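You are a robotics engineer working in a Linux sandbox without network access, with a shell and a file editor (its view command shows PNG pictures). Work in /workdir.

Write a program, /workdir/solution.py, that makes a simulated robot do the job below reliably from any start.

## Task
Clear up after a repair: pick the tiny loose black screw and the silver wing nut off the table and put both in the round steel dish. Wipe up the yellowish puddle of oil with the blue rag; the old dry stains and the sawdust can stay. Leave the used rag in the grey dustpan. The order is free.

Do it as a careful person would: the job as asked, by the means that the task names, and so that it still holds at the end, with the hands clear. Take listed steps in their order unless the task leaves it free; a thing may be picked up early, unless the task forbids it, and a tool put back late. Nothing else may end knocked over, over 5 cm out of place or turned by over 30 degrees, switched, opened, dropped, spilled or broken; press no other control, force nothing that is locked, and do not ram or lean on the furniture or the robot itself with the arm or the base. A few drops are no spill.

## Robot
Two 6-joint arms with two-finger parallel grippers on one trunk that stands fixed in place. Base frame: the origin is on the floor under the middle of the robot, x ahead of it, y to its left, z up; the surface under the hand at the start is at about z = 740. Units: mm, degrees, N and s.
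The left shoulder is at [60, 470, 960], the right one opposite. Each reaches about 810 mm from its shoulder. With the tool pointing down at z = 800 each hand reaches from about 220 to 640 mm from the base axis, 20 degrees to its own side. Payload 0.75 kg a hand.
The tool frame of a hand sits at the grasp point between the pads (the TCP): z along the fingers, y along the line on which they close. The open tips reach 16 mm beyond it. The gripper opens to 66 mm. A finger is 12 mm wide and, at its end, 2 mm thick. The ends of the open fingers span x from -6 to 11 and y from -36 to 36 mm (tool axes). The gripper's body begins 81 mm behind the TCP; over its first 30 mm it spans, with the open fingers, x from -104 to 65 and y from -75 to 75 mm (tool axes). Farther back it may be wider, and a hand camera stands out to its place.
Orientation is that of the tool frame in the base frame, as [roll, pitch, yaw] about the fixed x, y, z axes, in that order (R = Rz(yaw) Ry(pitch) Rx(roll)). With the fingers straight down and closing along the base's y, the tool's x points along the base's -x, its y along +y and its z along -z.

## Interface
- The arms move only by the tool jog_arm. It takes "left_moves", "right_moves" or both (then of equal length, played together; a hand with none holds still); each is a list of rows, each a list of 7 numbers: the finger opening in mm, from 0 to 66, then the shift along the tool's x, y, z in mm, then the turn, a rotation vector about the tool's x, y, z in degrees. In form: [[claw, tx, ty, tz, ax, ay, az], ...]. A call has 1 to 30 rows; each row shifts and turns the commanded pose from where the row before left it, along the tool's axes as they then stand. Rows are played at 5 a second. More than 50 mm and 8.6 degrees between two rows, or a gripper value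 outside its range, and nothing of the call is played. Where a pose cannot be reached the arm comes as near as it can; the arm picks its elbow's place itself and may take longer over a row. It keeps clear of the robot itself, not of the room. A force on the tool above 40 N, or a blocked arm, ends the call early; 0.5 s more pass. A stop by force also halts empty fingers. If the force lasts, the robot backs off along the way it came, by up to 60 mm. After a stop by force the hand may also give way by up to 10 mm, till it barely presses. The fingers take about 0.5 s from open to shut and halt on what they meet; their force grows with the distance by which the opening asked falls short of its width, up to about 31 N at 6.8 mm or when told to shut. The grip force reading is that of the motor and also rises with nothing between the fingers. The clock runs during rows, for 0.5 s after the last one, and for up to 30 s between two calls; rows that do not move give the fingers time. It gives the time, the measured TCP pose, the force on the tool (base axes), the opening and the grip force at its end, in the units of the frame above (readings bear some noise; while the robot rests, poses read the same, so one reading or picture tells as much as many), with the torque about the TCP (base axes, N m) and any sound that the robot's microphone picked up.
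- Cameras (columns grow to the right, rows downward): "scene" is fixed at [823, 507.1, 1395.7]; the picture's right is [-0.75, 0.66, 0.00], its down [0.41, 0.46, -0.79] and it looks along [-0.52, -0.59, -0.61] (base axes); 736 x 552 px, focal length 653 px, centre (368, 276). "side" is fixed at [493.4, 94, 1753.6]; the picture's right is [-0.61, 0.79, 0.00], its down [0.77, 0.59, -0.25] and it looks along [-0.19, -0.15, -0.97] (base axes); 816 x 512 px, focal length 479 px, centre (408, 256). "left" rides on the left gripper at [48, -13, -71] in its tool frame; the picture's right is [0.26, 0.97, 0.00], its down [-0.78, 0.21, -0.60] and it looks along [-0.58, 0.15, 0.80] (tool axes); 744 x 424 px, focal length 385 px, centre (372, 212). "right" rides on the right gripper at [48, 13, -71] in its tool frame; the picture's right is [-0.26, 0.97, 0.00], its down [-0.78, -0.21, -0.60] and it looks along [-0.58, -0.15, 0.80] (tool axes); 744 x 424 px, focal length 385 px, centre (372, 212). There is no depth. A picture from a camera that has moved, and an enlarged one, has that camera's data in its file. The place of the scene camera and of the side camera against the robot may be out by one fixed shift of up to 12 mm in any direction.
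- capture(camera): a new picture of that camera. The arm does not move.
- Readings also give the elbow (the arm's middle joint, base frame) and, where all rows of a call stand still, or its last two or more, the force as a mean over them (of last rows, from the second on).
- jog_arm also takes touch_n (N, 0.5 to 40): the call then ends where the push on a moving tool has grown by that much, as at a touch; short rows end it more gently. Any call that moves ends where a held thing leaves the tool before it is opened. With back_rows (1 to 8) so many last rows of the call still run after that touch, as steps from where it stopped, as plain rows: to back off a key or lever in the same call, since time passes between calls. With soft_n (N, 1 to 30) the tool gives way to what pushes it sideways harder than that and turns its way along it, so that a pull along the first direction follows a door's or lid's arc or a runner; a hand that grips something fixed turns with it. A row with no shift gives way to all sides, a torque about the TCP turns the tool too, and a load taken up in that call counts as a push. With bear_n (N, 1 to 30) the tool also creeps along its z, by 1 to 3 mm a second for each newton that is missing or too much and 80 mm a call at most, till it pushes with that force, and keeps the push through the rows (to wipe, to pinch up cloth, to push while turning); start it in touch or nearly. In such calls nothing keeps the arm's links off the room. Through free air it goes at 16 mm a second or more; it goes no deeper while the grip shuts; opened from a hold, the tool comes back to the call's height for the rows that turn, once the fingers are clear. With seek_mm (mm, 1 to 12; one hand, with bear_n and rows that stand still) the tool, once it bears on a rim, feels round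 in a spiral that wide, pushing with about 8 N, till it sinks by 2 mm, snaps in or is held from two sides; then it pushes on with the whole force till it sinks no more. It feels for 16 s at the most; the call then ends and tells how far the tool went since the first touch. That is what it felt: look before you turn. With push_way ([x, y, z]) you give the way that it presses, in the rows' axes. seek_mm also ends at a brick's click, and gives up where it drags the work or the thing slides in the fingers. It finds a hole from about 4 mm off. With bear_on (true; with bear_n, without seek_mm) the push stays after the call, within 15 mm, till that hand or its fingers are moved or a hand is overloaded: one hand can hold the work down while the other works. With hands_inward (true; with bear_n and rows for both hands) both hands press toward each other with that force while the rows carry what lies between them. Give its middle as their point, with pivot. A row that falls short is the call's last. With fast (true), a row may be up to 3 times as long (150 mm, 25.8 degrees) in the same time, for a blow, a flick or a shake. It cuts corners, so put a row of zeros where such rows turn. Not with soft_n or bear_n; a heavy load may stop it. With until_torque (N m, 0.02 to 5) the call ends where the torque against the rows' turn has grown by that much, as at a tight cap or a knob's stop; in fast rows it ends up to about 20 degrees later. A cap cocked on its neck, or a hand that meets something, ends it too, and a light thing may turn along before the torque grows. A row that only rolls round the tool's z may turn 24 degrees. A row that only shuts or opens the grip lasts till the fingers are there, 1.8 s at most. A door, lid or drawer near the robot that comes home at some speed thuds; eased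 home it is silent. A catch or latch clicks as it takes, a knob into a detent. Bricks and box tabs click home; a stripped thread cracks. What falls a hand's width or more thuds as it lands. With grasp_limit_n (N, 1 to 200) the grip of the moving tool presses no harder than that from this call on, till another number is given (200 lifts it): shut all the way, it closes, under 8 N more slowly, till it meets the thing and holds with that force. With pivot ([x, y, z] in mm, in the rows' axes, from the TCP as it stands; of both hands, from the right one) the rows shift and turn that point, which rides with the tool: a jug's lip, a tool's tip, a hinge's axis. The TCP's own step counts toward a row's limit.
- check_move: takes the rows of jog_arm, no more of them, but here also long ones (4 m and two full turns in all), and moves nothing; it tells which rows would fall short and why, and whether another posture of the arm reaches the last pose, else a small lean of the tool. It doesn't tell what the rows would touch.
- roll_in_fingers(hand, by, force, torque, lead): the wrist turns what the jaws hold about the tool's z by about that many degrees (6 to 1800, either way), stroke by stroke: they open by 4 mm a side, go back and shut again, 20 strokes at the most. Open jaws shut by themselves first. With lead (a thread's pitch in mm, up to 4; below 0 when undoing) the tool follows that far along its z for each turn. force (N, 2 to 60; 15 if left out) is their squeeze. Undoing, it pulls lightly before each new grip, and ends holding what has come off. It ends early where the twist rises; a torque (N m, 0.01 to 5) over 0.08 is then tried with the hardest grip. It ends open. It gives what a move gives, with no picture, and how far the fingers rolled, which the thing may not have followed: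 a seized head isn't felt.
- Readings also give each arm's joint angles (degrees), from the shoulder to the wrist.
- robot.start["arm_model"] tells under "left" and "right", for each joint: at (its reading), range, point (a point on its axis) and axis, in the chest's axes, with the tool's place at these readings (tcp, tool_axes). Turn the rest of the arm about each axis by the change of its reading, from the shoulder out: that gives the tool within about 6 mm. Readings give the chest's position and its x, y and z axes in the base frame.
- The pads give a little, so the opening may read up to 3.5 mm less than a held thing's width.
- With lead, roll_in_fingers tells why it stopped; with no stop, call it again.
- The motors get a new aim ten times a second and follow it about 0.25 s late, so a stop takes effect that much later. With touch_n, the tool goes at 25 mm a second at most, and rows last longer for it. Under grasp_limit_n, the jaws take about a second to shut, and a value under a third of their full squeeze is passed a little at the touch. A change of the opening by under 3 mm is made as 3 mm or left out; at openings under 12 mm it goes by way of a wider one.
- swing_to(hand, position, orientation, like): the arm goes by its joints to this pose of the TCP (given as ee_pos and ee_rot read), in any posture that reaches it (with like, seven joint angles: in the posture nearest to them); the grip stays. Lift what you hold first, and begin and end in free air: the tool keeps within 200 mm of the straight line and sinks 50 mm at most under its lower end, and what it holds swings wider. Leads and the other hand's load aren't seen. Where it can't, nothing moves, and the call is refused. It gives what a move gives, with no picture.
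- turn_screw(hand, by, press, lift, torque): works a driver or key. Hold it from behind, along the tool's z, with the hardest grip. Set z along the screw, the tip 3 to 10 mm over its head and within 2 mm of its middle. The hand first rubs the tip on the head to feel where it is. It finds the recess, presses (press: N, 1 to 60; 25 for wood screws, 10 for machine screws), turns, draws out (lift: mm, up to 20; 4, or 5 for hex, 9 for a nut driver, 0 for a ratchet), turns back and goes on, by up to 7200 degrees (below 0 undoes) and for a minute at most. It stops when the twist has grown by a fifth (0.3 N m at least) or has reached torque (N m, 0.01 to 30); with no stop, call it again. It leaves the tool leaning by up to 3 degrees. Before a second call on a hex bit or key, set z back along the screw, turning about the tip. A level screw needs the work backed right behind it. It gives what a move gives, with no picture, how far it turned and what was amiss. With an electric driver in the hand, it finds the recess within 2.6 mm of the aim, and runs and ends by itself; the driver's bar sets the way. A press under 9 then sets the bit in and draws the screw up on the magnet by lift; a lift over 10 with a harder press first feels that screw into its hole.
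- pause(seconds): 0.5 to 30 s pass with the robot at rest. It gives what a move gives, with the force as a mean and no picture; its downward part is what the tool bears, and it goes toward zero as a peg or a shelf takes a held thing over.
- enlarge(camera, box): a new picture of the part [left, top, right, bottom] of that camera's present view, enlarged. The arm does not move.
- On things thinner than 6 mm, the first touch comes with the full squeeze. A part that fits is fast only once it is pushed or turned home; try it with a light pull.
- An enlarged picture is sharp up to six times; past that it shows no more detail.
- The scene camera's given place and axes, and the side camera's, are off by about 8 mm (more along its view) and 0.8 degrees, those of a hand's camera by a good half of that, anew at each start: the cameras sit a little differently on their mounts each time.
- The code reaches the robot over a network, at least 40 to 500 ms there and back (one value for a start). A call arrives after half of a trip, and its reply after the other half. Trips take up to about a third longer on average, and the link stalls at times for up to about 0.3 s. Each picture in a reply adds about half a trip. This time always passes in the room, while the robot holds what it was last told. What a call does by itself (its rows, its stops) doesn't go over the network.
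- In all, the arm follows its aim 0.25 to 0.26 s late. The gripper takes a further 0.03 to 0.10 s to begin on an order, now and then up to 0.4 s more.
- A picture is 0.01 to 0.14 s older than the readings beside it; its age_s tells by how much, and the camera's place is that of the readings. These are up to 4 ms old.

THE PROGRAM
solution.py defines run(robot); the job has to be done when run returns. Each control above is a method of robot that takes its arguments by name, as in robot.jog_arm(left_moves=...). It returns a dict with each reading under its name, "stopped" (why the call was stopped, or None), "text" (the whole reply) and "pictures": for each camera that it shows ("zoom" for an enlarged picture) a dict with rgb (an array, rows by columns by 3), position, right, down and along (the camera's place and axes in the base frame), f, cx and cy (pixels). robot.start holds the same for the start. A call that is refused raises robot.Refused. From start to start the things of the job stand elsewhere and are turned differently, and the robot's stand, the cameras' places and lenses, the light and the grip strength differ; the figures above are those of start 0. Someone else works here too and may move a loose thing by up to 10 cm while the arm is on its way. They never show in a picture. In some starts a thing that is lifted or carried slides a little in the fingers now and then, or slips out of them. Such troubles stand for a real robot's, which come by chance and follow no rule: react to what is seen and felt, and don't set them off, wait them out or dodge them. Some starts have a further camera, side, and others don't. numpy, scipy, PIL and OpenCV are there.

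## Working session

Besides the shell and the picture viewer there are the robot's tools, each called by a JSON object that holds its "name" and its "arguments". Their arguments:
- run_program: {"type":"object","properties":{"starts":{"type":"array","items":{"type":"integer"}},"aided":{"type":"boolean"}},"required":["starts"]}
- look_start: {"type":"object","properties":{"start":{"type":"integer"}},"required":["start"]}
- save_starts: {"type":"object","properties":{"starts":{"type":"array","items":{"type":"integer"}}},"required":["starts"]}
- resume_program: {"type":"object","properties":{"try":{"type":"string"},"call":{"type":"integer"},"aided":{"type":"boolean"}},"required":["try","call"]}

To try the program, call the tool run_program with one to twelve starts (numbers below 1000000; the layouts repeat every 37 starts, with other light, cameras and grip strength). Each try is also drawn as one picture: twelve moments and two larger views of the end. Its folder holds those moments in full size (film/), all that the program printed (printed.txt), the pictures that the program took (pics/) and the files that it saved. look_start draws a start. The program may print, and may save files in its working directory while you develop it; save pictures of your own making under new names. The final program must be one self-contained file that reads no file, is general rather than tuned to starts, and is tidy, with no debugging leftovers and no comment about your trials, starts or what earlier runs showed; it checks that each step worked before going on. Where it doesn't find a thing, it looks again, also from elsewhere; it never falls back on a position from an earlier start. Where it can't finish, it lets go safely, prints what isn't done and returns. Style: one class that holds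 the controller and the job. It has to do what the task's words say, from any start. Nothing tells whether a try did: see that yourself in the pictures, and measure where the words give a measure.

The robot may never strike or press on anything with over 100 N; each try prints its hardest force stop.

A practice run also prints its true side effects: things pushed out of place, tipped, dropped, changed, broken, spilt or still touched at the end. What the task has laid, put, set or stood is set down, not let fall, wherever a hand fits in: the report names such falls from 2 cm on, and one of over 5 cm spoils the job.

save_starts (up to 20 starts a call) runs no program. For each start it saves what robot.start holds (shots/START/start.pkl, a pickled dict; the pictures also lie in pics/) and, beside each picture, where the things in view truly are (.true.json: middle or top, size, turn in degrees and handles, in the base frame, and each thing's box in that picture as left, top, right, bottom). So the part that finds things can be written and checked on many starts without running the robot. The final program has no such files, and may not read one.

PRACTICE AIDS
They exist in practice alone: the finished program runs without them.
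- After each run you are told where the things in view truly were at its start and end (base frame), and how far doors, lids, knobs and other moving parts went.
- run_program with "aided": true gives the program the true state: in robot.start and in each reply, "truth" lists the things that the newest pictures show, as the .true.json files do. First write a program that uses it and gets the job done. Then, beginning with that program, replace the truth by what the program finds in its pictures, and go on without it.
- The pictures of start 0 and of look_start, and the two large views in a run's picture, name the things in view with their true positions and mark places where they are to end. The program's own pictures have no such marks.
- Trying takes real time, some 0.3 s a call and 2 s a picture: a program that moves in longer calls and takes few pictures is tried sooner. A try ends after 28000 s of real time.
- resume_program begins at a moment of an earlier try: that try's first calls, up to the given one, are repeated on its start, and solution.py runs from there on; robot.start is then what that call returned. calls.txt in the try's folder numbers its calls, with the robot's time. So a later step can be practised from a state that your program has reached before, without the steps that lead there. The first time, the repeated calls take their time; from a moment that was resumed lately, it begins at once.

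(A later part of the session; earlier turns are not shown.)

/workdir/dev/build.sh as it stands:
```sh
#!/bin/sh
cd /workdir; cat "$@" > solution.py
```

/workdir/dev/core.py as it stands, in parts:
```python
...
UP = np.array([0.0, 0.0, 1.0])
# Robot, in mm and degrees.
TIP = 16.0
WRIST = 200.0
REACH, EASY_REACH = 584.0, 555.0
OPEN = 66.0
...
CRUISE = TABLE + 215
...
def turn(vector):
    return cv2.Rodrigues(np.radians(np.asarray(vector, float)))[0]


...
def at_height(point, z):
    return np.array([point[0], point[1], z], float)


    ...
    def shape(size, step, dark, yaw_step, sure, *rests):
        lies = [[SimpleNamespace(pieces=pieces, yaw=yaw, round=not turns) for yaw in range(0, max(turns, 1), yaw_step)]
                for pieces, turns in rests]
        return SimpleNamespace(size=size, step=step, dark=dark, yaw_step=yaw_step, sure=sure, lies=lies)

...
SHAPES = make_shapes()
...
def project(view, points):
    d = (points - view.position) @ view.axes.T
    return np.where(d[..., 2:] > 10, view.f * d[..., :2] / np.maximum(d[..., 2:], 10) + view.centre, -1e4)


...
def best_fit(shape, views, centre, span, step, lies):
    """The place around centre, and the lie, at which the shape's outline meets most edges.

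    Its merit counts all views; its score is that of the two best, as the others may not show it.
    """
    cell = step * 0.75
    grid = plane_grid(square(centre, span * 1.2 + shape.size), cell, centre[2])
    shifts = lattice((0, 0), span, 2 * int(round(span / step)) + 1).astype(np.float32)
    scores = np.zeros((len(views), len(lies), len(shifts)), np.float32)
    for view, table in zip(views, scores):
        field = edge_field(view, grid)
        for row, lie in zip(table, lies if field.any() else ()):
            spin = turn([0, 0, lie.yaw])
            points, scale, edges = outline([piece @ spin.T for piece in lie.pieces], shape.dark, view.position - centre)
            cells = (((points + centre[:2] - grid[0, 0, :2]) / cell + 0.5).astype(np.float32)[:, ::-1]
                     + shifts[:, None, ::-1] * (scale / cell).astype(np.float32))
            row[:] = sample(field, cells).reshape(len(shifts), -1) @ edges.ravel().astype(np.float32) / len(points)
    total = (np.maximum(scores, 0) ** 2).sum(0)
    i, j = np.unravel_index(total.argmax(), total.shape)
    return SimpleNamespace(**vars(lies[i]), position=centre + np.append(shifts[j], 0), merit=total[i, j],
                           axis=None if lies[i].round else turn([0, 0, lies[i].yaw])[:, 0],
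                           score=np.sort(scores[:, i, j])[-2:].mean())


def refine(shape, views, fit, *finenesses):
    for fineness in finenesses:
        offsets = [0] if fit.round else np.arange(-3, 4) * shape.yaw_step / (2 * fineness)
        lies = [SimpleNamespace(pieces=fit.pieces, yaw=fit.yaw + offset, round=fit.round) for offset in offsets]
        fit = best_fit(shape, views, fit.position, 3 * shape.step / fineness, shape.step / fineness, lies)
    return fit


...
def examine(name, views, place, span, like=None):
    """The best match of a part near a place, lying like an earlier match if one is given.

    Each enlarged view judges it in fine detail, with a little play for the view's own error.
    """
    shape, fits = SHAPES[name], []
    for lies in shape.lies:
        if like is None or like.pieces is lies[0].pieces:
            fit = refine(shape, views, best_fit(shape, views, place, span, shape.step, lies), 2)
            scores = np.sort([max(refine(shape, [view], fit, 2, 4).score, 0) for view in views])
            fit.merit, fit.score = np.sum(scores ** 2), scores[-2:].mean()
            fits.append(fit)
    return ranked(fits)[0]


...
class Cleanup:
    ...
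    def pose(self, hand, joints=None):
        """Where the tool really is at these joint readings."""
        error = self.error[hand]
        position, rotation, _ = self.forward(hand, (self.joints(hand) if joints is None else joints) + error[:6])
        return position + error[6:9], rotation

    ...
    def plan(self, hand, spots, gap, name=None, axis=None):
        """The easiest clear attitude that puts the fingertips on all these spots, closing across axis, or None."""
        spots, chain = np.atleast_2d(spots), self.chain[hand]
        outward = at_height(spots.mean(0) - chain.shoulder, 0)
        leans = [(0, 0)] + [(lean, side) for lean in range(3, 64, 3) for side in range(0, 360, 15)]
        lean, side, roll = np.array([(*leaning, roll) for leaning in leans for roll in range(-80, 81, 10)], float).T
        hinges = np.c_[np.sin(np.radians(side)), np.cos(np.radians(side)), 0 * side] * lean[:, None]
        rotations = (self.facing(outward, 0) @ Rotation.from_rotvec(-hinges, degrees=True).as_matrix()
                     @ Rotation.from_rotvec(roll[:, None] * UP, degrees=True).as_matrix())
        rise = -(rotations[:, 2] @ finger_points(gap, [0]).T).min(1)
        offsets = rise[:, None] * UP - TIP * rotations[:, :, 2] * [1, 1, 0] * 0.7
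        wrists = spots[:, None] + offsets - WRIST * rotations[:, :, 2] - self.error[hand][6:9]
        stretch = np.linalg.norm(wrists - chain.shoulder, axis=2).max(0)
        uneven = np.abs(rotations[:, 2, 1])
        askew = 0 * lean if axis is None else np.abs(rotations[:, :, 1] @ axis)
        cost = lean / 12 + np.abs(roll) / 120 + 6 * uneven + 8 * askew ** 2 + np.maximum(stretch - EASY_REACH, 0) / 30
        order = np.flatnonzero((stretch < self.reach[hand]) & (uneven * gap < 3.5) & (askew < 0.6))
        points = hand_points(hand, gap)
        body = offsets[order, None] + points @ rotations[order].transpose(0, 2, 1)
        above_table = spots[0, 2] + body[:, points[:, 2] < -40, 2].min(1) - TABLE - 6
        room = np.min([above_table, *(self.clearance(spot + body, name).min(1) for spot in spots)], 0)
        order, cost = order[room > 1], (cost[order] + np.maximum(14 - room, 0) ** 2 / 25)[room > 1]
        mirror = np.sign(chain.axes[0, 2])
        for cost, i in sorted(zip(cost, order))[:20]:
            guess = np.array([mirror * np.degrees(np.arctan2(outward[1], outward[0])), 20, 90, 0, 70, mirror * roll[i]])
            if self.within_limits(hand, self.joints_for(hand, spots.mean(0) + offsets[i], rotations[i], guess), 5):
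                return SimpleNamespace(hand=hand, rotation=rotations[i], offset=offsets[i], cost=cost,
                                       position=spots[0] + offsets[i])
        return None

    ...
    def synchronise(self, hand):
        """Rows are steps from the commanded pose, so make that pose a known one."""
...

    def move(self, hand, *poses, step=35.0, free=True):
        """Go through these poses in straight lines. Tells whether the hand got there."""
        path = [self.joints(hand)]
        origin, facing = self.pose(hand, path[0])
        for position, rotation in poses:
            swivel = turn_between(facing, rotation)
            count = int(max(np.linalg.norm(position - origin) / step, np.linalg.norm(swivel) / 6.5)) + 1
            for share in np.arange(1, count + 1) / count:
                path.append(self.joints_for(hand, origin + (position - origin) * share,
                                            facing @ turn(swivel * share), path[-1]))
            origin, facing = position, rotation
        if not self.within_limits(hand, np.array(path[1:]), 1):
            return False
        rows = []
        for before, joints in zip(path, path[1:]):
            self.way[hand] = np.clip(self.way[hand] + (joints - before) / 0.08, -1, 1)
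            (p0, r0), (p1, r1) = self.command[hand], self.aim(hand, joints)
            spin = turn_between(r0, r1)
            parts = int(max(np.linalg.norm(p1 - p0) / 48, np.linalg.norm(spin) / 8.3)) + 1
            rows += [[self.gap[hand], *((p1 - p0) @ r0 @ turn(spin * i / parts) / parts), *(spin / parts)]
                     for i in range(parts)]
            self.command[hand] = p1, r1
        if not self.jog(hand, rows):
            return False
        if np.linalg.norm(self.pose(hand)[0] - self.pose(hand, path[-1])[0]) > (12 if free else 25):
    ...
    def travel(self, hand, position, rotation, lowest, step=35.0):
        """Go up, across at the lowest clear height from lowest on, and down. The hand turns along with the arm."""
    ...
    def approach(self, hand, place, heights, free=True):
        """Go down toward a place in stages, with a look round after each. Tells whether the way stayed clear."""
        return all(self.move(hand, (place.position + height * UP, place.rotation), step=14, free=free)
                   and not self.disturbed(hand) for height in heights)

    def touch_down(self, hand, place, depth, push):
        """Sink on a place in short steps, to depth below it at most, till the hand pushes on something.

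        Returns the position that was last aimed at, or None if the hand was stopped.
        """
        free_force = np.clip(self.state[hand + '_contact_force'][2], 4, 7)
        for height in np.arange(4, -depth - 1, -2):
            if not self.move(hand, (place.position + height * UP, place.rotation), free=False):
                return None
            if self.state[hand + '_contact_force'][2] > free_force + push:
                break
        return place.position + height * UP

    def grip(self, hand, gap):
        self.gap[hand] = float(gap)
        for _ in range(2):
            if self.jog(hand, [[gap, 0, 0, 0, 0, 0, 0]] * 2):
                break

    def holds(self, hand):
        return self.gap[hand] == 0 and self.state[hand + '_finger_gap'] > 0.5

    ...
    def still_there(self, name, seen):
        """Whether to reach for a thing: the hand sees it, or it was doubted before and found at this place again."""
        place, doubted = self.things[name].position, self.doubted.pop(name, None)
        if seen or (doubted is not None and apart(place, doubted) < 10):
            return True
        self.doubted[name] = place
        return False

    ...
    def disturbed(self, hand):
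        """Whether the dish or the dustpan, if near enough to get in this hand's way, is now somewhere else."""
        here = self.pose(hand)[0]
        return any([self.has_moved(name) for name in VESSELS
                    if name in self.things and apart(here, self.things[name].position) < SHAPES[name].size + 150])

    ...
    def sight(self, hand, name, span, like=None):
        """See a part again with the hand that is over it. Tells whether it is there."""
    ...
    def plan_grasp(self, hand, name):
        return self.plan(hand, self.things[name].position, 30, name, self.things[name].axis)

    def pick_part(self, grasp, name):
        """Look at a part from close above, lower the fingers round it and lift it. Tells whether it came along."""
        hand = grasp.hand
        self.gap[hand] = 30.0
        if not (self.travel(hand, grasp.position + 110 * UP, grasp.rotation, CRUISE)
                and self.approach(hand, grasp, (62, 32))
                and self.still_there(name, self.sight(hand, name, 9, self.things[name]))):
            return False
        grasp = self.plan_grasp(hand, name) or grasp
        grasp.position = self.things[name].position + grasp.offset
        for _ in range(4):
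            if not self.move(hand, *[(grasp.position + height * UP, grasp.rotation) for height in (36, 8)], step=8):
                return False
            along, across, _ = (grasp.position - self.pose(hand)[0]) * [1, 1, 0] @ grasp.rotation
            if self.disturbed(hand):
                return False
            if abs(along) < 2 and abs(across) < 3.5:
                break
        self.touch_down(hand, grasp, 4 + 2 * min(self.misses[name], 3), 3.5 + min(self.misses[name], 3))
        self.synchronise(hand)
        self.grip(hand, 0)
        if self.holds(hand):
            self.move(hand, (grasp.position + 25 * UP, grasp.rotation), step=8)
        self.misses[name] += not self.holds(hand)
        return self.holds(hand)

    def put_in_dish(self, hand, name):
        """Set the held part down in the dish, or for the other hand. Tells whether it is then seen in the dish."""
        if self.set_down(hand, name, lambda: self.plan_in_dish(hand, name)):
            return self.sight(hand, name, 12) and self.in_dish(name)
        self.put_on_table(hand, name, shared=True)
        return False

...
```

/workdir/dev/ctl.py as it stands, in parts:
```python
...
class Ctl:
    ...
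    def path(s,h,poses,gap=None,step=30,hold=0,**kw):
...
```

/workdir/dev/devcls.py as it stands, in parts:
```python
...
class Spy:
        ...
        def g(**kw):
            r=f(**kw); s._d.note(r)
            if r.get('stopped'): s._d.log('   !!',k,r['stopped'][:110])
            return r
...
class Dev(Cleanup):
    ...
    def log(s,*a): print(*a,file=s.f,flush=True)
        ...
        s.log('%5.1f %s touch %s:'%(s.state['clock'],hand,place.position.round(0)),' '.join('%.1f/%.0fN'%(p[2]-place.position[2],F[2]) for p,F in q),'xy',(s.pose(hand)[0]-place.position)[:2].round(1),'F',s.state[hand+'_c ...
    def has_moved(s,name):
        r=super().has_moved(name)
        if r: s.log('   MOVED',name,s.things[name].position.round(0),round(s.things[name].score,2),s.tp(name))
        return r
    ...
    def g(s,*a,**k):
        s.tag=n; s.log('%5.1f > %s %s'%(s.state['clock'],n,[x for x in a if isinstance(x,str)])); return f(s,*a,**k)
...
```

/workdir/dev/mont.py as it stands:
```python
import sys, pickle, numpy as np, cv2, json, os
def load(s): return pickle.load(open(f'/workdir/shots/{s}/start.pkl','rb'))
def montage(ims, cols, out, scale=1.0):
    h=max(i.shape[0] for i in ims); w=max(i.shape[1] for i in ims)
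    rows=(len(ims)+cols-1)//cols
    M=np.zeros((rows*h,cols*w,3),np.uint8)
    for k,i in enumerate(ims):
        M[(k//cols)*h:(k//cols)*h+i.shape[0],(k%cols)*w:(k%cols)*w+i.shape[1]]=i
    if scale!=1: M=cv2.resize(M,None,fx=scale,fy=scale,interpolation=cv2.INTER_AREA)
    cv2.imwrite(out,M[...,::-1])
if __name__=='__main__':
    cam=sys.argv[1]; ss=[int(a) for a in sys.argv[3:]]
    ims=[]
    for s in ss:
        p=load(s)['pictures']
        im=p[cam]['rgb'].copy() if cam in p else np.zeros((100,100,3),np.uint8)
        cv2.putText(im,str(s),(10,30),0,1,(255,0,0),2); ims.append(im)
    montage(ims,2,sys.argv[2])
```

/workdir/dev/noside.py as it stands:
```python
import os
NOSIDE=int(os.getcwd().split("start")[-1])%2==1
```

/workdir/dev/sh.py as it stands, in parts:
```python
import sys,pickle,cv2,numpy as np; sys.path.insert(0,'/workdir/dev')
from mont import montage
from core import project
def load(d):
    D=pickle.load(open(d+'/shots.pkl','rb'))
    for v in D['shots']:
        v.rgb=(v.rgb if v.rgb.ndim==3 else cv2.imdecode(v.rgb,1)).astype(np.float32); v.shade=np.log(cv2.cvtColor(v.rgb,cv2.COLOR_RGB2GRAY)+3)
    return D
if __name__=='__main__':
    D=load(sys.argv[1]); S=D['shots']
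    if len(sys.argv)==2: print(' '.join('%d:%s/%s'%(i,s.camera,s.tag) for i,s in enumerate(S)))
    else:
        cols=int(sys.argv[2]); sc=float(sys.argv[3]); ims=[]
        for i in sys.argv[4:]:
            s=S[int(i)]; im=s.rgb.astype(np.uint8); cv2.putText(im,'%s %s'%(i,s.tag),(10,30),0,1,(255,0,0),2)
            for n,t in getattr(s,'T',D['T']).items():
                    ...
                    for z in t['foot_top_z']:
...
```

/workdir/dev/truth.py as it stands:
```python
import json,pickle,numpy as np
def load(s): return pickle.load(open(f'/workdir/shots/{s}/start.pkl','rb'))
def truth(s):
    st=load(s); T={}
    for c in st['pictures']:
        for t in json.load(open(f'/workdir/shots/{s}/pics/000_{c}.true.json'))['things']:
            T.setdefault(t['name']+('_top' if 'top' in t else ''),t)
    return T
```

```bash
cd /workdir && cp dev/core.py dev/core_v4.py && python - <<'EOF'
p='/workdir/dev/core.py'; s=open(p).read()
def rep(a,b):
    global s
    assert s.count(a)==1,(a,s.count(a)); s=s.replace(a,b)
rep("TIP = 16.0\n","TIP = 16.0\nPAD_MIDDLE = np.array([-3.0, 0.0, 11.2])\n")
rep("offsets = rise[:, None] * UP - TIP * rotations[:, :, 2] * [1, 1, 0] * 0.7","offsets = rise[:, None] * UP - rotations @ PAD_MIDDLE * [1, 1, 0]")
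rep('''    def move(self, hand, *poses, step=35.0, free=True):
        """Go through these poses in straight lines. Tells whether the hand got there."""
''','''    def move(self, hand, *poses, step=35.0, free=True, steady=False):
        """Go through these poses in straight lines. Tells whether the hand got there.

        A free move touches nothing, so the lead learns from it. A steady one keeps the lead, lest the hand swerve.
        """
''')
rep('''            self.way[hand] = np.clip(self.way[hand] + (joints - before) / 0.08, -1, 1)
''','''            if not steady:
                self.way[hand] = np.clip(self.way[hand] + (joints - before) / 0.08, -1, 1)
''')
rep('''            if not self.move(hand, (place.position + height * UP, place.rotation), free=False):
                return None
''','''            if not self.move(hand, (place.position + height * UP, place.rotation), free=False, steady=True):
                return None
''')
a=s.index("    def pick_part("); b=s.index("    def put_in_dish(")
s=s[:a]+'''    def off_centre(self, grasp, name):
        """The level step that would put the middle of the pads at a part."""
        return at_height(self.things[name].position + grasp.offset - self.pose(grasp.hand)[0], 0)

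    def straddle(self, grasp, name):
        """Lower the open fingers round a part. Tells whether it is then well between the pads.

        Taken by their edge, it would shoot out.
        """
        hand, misses = grasp.hand, self.misses[name]
        grasp.position = self.things[name].position + grasp.offset
        if (not self.move(hand, *[(grasp.position + height * UP, grasp.rotation) for height in (36, 11)], step=8)
                or self.disturbed(hand)):
            return False
        for _ in range(8):
            miss = self.off_centre(grasp, name)
            if np.linalg.norm(miss) < 1.5:
                break
            grasp.position += 0.7 * miss
            self.move(hand, (grasp.position + 11 * UP, grasp.rotation), free=False, steady=True)
        self.touch_down(hand, grasp, 4 + 2 * min(misses, 3), 3.5 + min(misses, 3))
        self.synchronise(hand)
        self.sight(hand, name, 7, self.things[name])
        along, across, _ = self.off_centre(grasp, name) @ grasp.rotation
        return abs(along) < 3.5 + misses / 2 and abs(across) < 6

    def pick_part(self, grasp, name):
        """Look at a part from close above, take it and lift it. Tells whether it came along."""
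        hand = grasp.hand
        self.gap[hand] = 30.0
        if not (self.travel(hand, grasp.position + 110 * UP, grasp.rotation, CRUISE)
                and self.approach(hand, grasp, (62, 32))
                and self.still_there(name, self.sight(hand, name, 9, self.things[name]))):
            return False
        grasp = self.plan_grasp(hand, name) or grasp
        if self.straddle(grasp, name):
            self.grip(hand, 0)
        if self.holds(hand):
            self.move(hand, (self.pose(hand)[0] + 22 * UP, grasp.rotation), step=8)
        self.misses[name] += not self.holds(hand)
        return self.holds(hand)

'''+s[b:]
open(p,'w').write(s)
p='/workdir/dev/devcls.py'; s=open(p).read()
rep("    def has_moved(s,name):","""    def straddle(s,g,name):
        p0=s.things[name].position; r=super().straddle(g,name)
        s.log('   %s straddle %s off(seen) %s  off(read) %s'%('' if r else '!!',name,(s.off_centre(g,name)@g.rotation).round(1),(at_height(p0+g.offset-s.pose(g.hand)[0],0)@g.rotation).round(1))); return r
    def has_moved(s,name):""")
open(p,'w').write(s)
EOF
awk 'length>120' dev/core.py; grep -n "wing nut" runs/020_start289622/log.txt | head -12;  grep -n "wing nut\|grip" runs/019_start374720/log.txt | head -14
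```

```text
13:   fit wing nut v0.. n14 -> [ 531. -109.  740.] yaw 120 rest 0 score 0.45 next [0.28, 0.33, 0.24] | err [ 2. -1.]
14:   ex wing nut v14 n4 [ 531. -109.  740.] -> 0.50 r0 yaw 123 d [ 1. -1.] err [ 3. -2.]
19: 86.2 > pick_part ['wing nut']
22:   ex wing nut v28 n1 [ 532. -110.  740.] -> 0.34 r0 yaw 150 d [-7.  2.] err [-5.  1.]
27:113.0 > put_in_dish ['right', 'wing nut']
28:113.0 > set_down ['right', 'wing nut']
35:   ex wing nut v44 n1 [515.  36. 754.] -> 0.27 r0 yaw 39 d [ 8. 12.] err [-9. -4.]
36:136.9 > set_down ['right', 'wing nut']
38:150.1 > find ['wing nut']
39:   ex wing nut v49 n4 [515.  36. 754.] -> 0.52 r0 yaw 48 d [17. 16.] err [1. 0.]
95:367.3 > find ['wing nut']
96:   ex wing nut v168 n4 [532.  52. 754.] -> 0.51 r0 yaw 45 d [1. 0.] err [2. 0.]
13:   fit wing nut v0.. n14 -> [427. -42. 740.] yaw 33 rest 0 score 0.50 next [0.31, 0.22, 0.2] | err [1. 1.]
14:   ex wing nut v14 n4 [427. -42. 740.] -> 0.45 r0 yaw 33 d [1. 1.] err [2. 2.]
19: 88.5 > pick_part ['wing nut']
22:   ex wing nut v34 n1 [428. -41. 740.] -> 0.44 r0 yaw 33 d [ 1. -1.] err [3. 1.]
26:130.5 right grip 0 -> 0.0/25.9 [428.7 -41.  759.6]
27:130.5 > set_down ['right', 'wing nut']
28:131.8 right grip 24 -> 24.0/0.1 [429.  -40.5 760.1]
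31:144.0 > find ['wing nut']
32:   ex wing nut v51 n4 [429. -42. 740.] -> 0.15 r1 yaw 51 d [ 13. -21.] err [-44. -69.]
33:   fit wing nut v55.. n4 -> [488.   6. 740.] yaw 45 rest 0 score 0.46 next [0.19, 0.16, 0.19] | err [ 2. -0.]
34:   ex wing nut v59 n4 [488.   6. 740.] -> 0.40 r0 yaw 45 d [-0.  1.] err [2. 0.]
35:154.2 > pick_part ['wing nut']
38:   ex wing nut v75 n1 [488.   6. 740.] -> 0.47 r0 yaw 48 d [3. 0.] err [5. 0.]
41:187.9 right grip 0 -> 11.6/33.2 [486.3   5.2 761.6]
```

```bash
cd /workdir && export OMP_NUM_THREADS=1 OPENBLAS_NUM_THREADS=1 && sed -n 19,27p runs/020_start289622/log.txt | cut -c1-170; sed -n 19,27p runs/019_start374720/log.txt | cut -c1-170; python dev/sh.py runs/020_start289622 2 0.8 28 44
```

```text
 86.2 > pick_part ['wing nut']
 94.4 right -> [ 532. -111.  819.] err [-1.6 -0.7 -1.6] lean 6 F [-22.7, -15.9, 1.5] gap 29.9 
 97.7 right -> [ 532. -111.  789.] err [ 2.5 -0.6  3.9] lean 6 F [-8.9, -6.2, 3.2] gap 29.9 
   ex wing nut v28 n1 [ 532. -110.  740.] -> 0.34 r0 yaw 150 d [-7.  2.] err [-5.  1.]
105.0 right -> [ 524. -108.  765.] err [1.5 1.5 3.7] lean 4 F [5.3, 3.3, 3.4] gap 29.9 
109.5 right touch [ 524. -108.  757.]: 5.3/4N 3.3/4N 2.0/7N 2.1/10N xy [2.1 1.8] F [19.2, 14.5, 9.9] 
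111.7 right grip 0 -> 1.8/28.2 [ 526.1 -105.   759.1]
113.0 right -> [ 524. -108.  782.] err [-1.1 -1.2  0.4] lean 3 F [-4.1, -2.9, -7.2] gap 1.8 
113.0 > put_in_dish ['right', 'wing nut']
 88.5 > pick_part ['wing nut']
 96.9 right -> [428. -42. 818.] err [-0.8 -1.9 -1.9] lean 3 F [4.5, 4.6, 5.8] gap 30.0 
103.3 right -> [428. -42. 788.] err [-0.6 -0.9 -1.1] lean 3 F [5.2, 4.3, 5.1] gap 30.0 
   ex wing nut v34 n1 [428. -41. 740.] -> 0.44 r0 yaw 33 d [ 1. -1.] err [3. 1.]
111.2 right -> [428. -43. 764.] err [-1.7 -1.6 -2.6] lean 3 F [-1.8, -3.2, 4.6] gap 30.0 
119.1 right -> [428. -43. 764.] err [ 0.6 -0.2 -0. ] lean 3 F [1.7, 4.5, 4.6] gap 30.0 
128.3 right touch [428. -43. 756.]: 4.2/3N 2.2/6N 2.1/8N 2.1/11N xy [0.5 0.6] F [-6.9, -8.7, 11.1] 
130.5 right grip 0 -> 0.0/25.9 [428.7 -41.  759.6]
130.5 > set_down ['right', 'wing nut']
```

View /workdir/view/a.png

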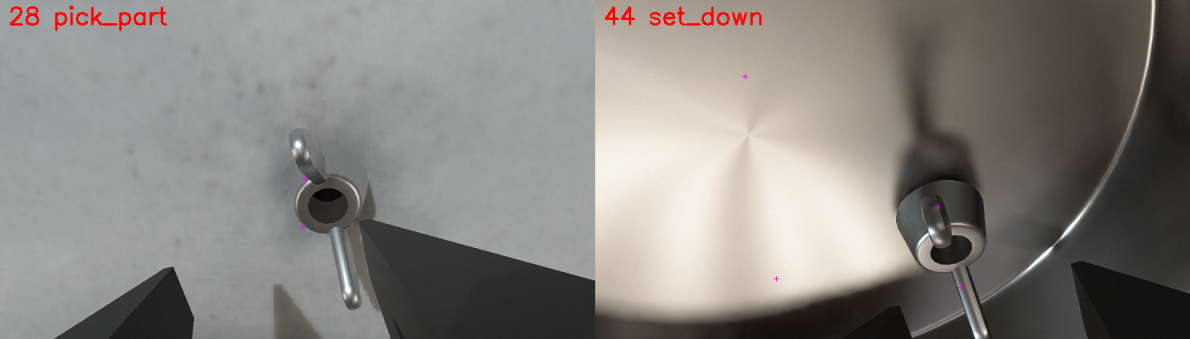

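```bash
cd /workdir && export OMP_NUM_THREADS=1 OPENBLAS_NUM_THREADS=1 && python - <<'EOF'
p='/workdir/dev/core.py'; s=open(p).read()
def rep(a,b):
    global s
    assert s.count(a)==1,(a,s.count(a)); s=s.replace(a,b)
rep('''    return SimpleNamespace(**vars(lies[i]), position=centre + np.append(shifts[j], 0), merit=total[i, j],
                           axis=None if lies[i].round else turn([0, 0, lies[i].yaw])[:, 0],
                           score=np.sort(scores[:, i, j])[-2:].mean())
''','''    lie = lies[i]
    return SimpleNamespace(pieces=lie.pieces, yaw=lie.yaw, round=lie.round, position=centre + np.append(shifts[j], 0),
                           axis=None if lie.round else turn([0, 0, lie.yaw])[:, 0],
                           merit=total[i, j], score=np.sort(scores[:, i, j])[-2:].mean())
''')
rep('''    for lies in shape.lies:
        if like is None or like.pieces is lies[0].pieces:
            fit = refine(shape, views, best_fit(shape, views, place, span, shape.step, lies), 2)
            scores = np.sort([max(refine(shape, [view], fit, 2, 4).score, 0) for view in views])
            fit.merit, fit.score = np.sum(scores ** 2), scores[-2:].mean()
            fits.append(fit)
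''','''    for lies in [[like]] if like else shape.lies:
        fit = refine(shape, views, best_fit(shape, views, place, span, shape.step, lies), 2)
        scores = np.sort([max(refine(shape, [view], fit, 2, 4).score, 0) for view in views])
        fit.merit, fit.score = np.sum(scores ** 2), scores[-2:].mean()
        fits.append(fit)
''')
open(p,'w').write(s)
EOF
cat dev/ev1.py | head -20; cat > dev/ex3.py <<'EOF'
import sys,re,glob,numpy as np,pickle,cv2; sys.path.insert(0,'/workdir/dev')
from core import *
from ev1 import mk
np.set_printoptions(precision=1,suppress=True,linewidth=200)
for d in sys.argv[1:]:
    try: D=pickle.load(open(d+'/shots.pkl','rb'))
    except Exception: continue
    S=D['shots']; last=None; tag=''
    for l in open(d+'/log.txt'):
        if ' > ' in l: tag=l
        m=re.search(r'ex (wing nut) v(\d+) n(\d) \[([^\]]*)\] -> ([\d.]+) r(\d) yaw (-?\d+) d \[([^\]]*)\] err \[([^\]]*)\]',l)
        if not m: continue
        if int(m[3])>1: last=m; continue
        if 'pick_part' not in tag or not last: continue
        v=S[int(m[2])]; v.rgb=(v.rgb if v.rgb.ndim==3 else cv2.imdecode(v.rgb,1)).astype(np.float32); v.shade=np.log(cv2.cvtColor(v.rgb,cv2.COLOR_RGB2GRAY)+3)
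        p=np.array(m[4].split(),float); L=SHAPES[m[1]].lies[int(last[6])][0]; like=SimpleNamespace(pieces=L.pieces,yaw=float(last[7]),round=False)
        f=examine(m[1],[v],p,9,like)
        print(d[5:],'was',m[5],m[7],m[8],'prior',last[7],'| like %.2f %.0f'%(f.score,f.yaw),(f.position-p)[:2])
EOF
python dev/ex3.py runs/01[5-9]* runs/02[01]* | awk '{print}' | cut -c1-120
```

```text
import sys,time,glob; sys.path.insert(0,'/workdir/dev')
import core; from core import *
from sh import load
import truth
np.set_printoptions(precision=1,suppress=True,linewidth=200)
TN={'screw':'hex socket screw','wing nut':'wing nut','dish':'steel parts dish','dustpan':'dustpan_top','rag':'shop rag'}
def mk(D):
    c=Cleanup(SimpleNamespace(start=truth.load(0))); c.error=D['error']; return c
def ev(run,drop=()):
    D=load(run); views=[v for v in D['shots'][:8] if v.camera not in drop]; c=mk(D); T=views[-1].T; out=run[5:].ljust(12)
    for name in('dish','dustpan',*PARTS):
        t=time.time(); fs=c.candidates(name,views,BENCH); tt=T.get(TN[name]); c.things[name]=fs[0]
        tp=np.array(tt.get('top',tt.get('centre')),float) if tt else fs[0].position
        G=[f for f in fs if apart(f.position,tp)<15]; B=[f for f in fs if apart(f.position,tp)>=15]
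        m=lambda L,k:max([getattr(f,k) for f in L],default=0)
        out+=' | %s %.2f/%.2f s %.2f/%.2f'%(name[:4],m(G,'merit'),m(B,'merit'),m(G,'score'),m(B,'score'))
        if B and name in PARTS and m(B,'merit')>.5*m(G,'merit'): out+=' %s'%B[0].position[:2].round(0)
    return out
def both(r): return ev(r)+'\n'+ev(r,('side',))
if __name__=='__main__':
015_start14 was 0.47 36  2. -1. prior 42 | like 0.46 42 [ 2.2 -0.6]
015_start29 was 0.56 159  1. -2. prior 162 | like 0.57 159 [ 1.2 -1.6]
015_start4 was 0.09 114 -6.  2. prior 30 | like 0.03 30 [ 5.6 -6.8]
015_start4 was 0.46 18  2. -1. prior 15 | like 0.48 18 [ 2.9 -0.5]
015_start4 was 0.45 63 -2. -1. prior 63 | like 0.47 63 [-2.2  0.6]
015_start9 was 0.40 -3  2. -1. prior 0 | like 0.41 3 [ 1.6 -1.1]
015_start9 was 0.47 60 -4. -2. prior 63 | like 0.46 63 [-4.5 -1.6]
016_start0 was 0.49 33 0. 0. prior 30 | like 0.50 33 [-0.5 -0.6]
016_start1 was 0.42 3 3. 3. prior 6 | like 0.38 -3 [2.2 3.5]
016_start17 was 0.53 12  0. -3. prior 9 | like 0.49 6 [ 0.6 -2.9]
016_start20 was 0.47 42 0. 1. prior 42 | like 0.49 42 [0.1 1.1]
016_start22 was 0.32 138 -4.  2. prior 126 | like 0.35 126 [-3.9  1. ]
016_start25 was 0.55 138 -0. -5. prior 141 | like 0.56 138 [-1.  -4.6]
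016_start30 was 0.42 135 -8. -1. prior 129 | like 0.43 126 [-6.8  0.6]
016_start33 was 0.48 81 -3.  5. prior 84 | like 0.48 81 [-3.4  5.1]
017_start106 was 0.52 42 1. 1. prior 39 | like 0.52 42 [1.7 0.5]
017_start217 was 0.51 42 2. 2. prior 42 | like 0.48 42 [1.1 2.8]
017_start328 was 0.50 42 2. 1. prior 42 | like 0.50 42 [1.7 0. ]
017_start439 was 0.50 42 1. 1. prior 39 | like 0.50 42 [1.7 1.1]
017_start550 was 0.51 42 1. 1. prior 30 | like 0.50 39 [1.1 1.6]
017_start661 was 0.48 42 1. 1. prior 33 | like 0.48 42 [1.1 1.1]
017_start772 was 0.45 42 1. 2. prior 39 | like 0.45 39 [0.6 2.2]
017_start883 was 0.46 42 1. 1. prior 39 | like 0.46 39 [0.5 1.6]
018_start144049 was 0.52 -9  1. -3. prior -9 | like 0.52 -12 [ 1.1 -2.8]
018_start163986 was 0.46 90 -4.  2. prior 90 | like 0.47 90 [-4.   1.1]
018_start310363 was 0.49 -9  2. -2. prior 174 | like 0.54 168 [ 2.2 -2.2]
018_start601778 was 0.45 33 2. 6. prior 27 | like 0.47 33 [2.9 6.1]
018_start661 was 0.46 39 1. 1. prior 30 | like 0.48 39 [1.1 1.1]
018_start691200 was 0.42 102 -3.  3. prior 93 | like 0.41 102 [-4.   2.9]
018_start77595 was 0.40 135 -4.  0. prior 135 | like 0.39 132 [-5.1  0. ]
018_start927114 was 0.46 117 -5.  2. prior 120 | like 0.46 117 [-5.7  2.2]
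019_start104020 was 0.49 6  2. -2. prior 9 | like 0.48 6 [ 1.8 -1.1]
019_start112159 was 0.42 108 -5. -1. prior 117 | like 0.44 114 [-6.8 -1.2]
019_start206106 was 0.61 159  2. -3. prior 159 | like 0.60 159 [ 1.2 -3.4]
019_start206106 was 0.46 63 -3.  0. prior 66 | like 0.47 63 [-2.8  0. ]
019_start374720 was 0.44 33  1. -1. prior 33 | like 0.46 33 [ 0.5 -1.1]
019_start374720 was 0.47 48 3. 0. prior 45 | like 0.48 48 [2.8 0.5]
019_start438872 was 0.43 126 -6.  2. prior 126 | like 0.43 126 [-5.6  1.7]
019_start69682 was 0.49 51 1. 2. prior 48 | like 0.50 51 [1.7 1.6]
019_start813094 was 0.43 144 -4. -1. prior 141 | like 0.43 141 [-4.  -1.1]
019_start893420 was 0.43 81 -3.  3. prior 81 | like 0.45 81 [-2.2  3.3]
019_start893420 was 0.45 66 -5. -1. prior 66 | like 0.45 66 [-5.  -1.7]
020_start159238 was 0.46 30 1. 1. prior 36 | like 0.46 33 [1.2 0.6]
020_start289622 was 0.34 150 -7.  2. prior 123 | like 0.39 123 [-7.4  2.2]
020_start449652 was 0.48 42 -1.  1. prior 45 | like 0.48 42 [-1.1  1.7]
020_start449652 was 0.45 63 -8.  3. prior 63 | like 0.44 63 [-7.9  2.2]
020_start575865 was 0.11 39 -3. 11. prior 12 | like 0.06 6 [-0.6  4. ]
020_start575865 was 0.51 -6  2. -1. prior 3 | like 0.49 -3 [ 0.5 -0.7]
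020_start660957 was 0.39 129 -4. -2. prior 126 | like 0.42 129 [-5.1 -2.2]
020_start719637 was 0.46 90 -3.  1. prior 90 | like 0.47 90 [-2.8  1.1]
020_start733334 was 0.56 135  2. -6. prior 138 | like 0.56 135 [ 1.7 -5.7]
020_start759756 was 0.45 21  1. -3. prior 18 | like 0.47 21 [ 1.1 -3.4]
021_start126181 was 0.49 51 -1. -1. prior 48 | like 0.48 48 [-1.1 -0.6]
021_start163986 was 0.41 105 -3.  2. prior 90 | like 0.46 90 [-3.4  1.1]
021_start287270 was 0.10 105 -4.  4. prior 90 | like 0.10 99 [-5.  4.]
021_start287270 was 0.46 78 -2.  2. prior 81 | like 0.46 78 [-2.2  1.6]
021_start368821 was 0.34 126 -6.  1. prior 123 | like 0.35 126 [-6.1  1. ]
021_start368821 was 0.37 135 -4.  1. prior 120 | like 0.38 126 [-6.2  0.5]
021_start481316 was 0.50 42 1. 2. prior 42 | like 0.50 42 [1.2 2.3]
021_start575865 was 0.43 6 -2. -1. prior 6 | like 0.43 6 [-2.2 -1.1]
021_start581704 was 0.38 42  1. -1. prior 36 | like 0.43 42 [ 1.2 -0.1]
021_start875508 was 0.46 36  1. -1. prior 39 | like 0.45 36 [ 0.7 -0.5]
```

```bash
cd /workdir && export OMP_NUM_THREADS=1 OPENBLAS_NUM_THREADS=1 && cat > dev/ex4.py <<'EOF'
import sys,re,numpy as np,pickle,cv2; sys.path.insert(0,'/workdir/dev')
from core import *
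from mont import montage
ims=[]
for d,i,p,yaw in (('020_start289622',28,[532,-110,740],123),('020_start449652',None,None,63),('021_start368821',None,None,123),('019_start112159',None,None,117),('016_start30',None,None,129),('016_start22',None,None,126)):
    d='runs/'+d
    if i is None:
        ms=[m for l in open(d+'/log.txt') if (m:=re.search(r'ex wing nut v(\d+) n1 \[([^\]]*740.)\] -> ([\d.]+) r0 yaw (-?\d+)',l)) and abs(int(m[4])-yaw)<16]
        i=int(ms[0][1]); p=ms[0][2].split()
    v=pickle.load(open(d+'/shots.pkl','rb'))['shots'][i]; v.rgb=cv2.imdecode(v.rgb,1).astype(np.float32); v.shade=np.log(cv2.cvtColor(v.rgb,cv2.COLOR_RGB2GRAY)+3)
    p=np.array(p,float); L=SHAPES['wing nut'].lies[0][0]; f=examine('wing nut',[v],p,9,SimpleNamespace(pieces=L.pieces,yaw=yaw,round=False))
    im=v.rgb.astype(np.uint8).copy()
    for pc in f.pieces:
        u=project(v,f.position+pc@turn([0,0,f.yaw]).T).astype(np.int32); cv2.polylines(im,[cv2.convexHull(u)],True,(0,255,0),1)
    cv2.drawMarker(im,tuple(project(v,p).astype(int).tolist()),(255,0,0)); ims.append(im)
montage(ims,3,'/workdir/view/a.png',0.75)
EOF
python dev/ex4.py
```

```text
Traceback (most recent call last):
  File "/workdir/dev/ex4.py", line 10, in <module>
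    v=pickle.load(open(d+'/shots.pkl','rb'))['shots'][i]; v.rgb=cv2.imdecode(v.rgb,1).astype(np.float32); v.shade=np.log(cv2.cvtColor(v.rgb,cv2.COLOR_RGB2GRAY)+3)
                                                                ~~~~~~~~~~~~^^^^^^^^^
cv2.error: OpenCV(4.12.0) /io/opencv/modules/imgcodecs/src/loadsave.cpp:1268: error: (-215:Assertion failed) buf.checkVector(1, CV_8U) > 0 in function 'imdecode_'
```

View /workdir/view/a.png

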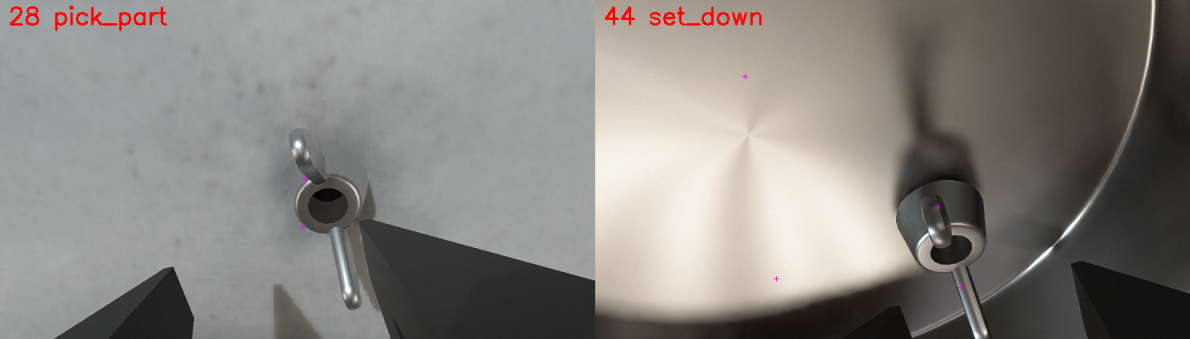

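```bash
cd /workdir && export OMP_NUM_THREADS=1 OPENBLAS_NUM_THREADS=1 && sed -i 's/v.rgb=cv2.imdecode(v.rgb,1).astype/v.rgb=(v.rgb if v.rgb.ndim==3 else cv2.imdecode(v.rgb,1)).astype/' dev/ex4.py && python dev/ex4.py
```

```text
(no output)
```

View /workdir/view/a.png

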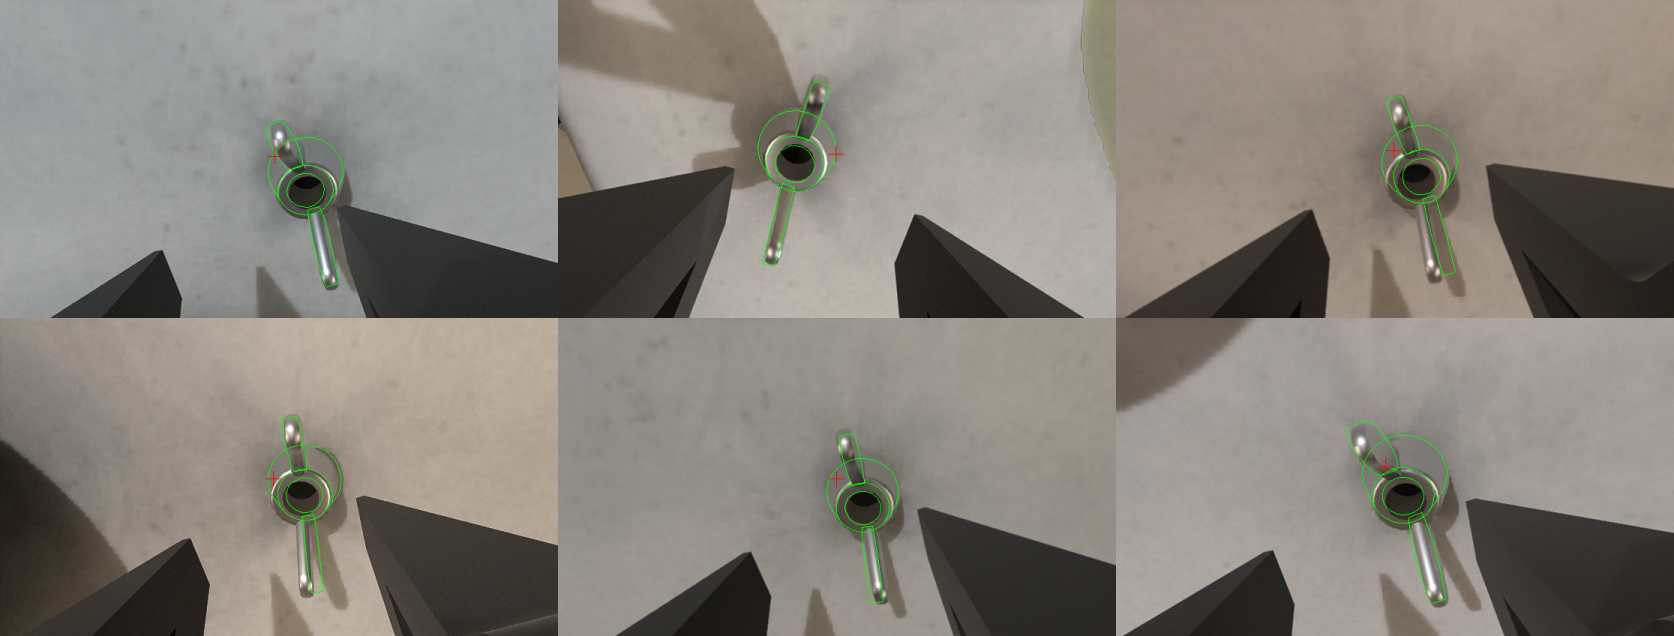

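```bash
cd /workdir && python - <<'EOF'
p='/workdir/dev/core.py'; s=open(p).read()
def rep(a,b):
    global s
    assert s.count(a)==1,(a,s.count(a)); s=s.replace(a,b)
rep('''        grasp = self.plan_grasp(hand, name) or grasp
''','')
rep('''        self.sight(hand, name, 7, self.things[name])
        along, across, _ = self.off_centre(grasp, name) @ grasp.rotation
        return abs(along) < 3.5 + misses / 2 and abs(across) < 6
''','''        seen = self.sight(hand, name, 9, self.things[name])
        along, across, _ = self.off_centre(grasp, name) @ grasp.rotation
        return (seen or misses > 0) and abs(along) < 3.5 + misses / 2 and abs(across) < 6
''')
open(p,'w').write(s)
EOF
dev/build.sh dev/core.py dev/devcls.py dev/noside.py; python -m py_compile solution.py
```

```text
(no output)
```

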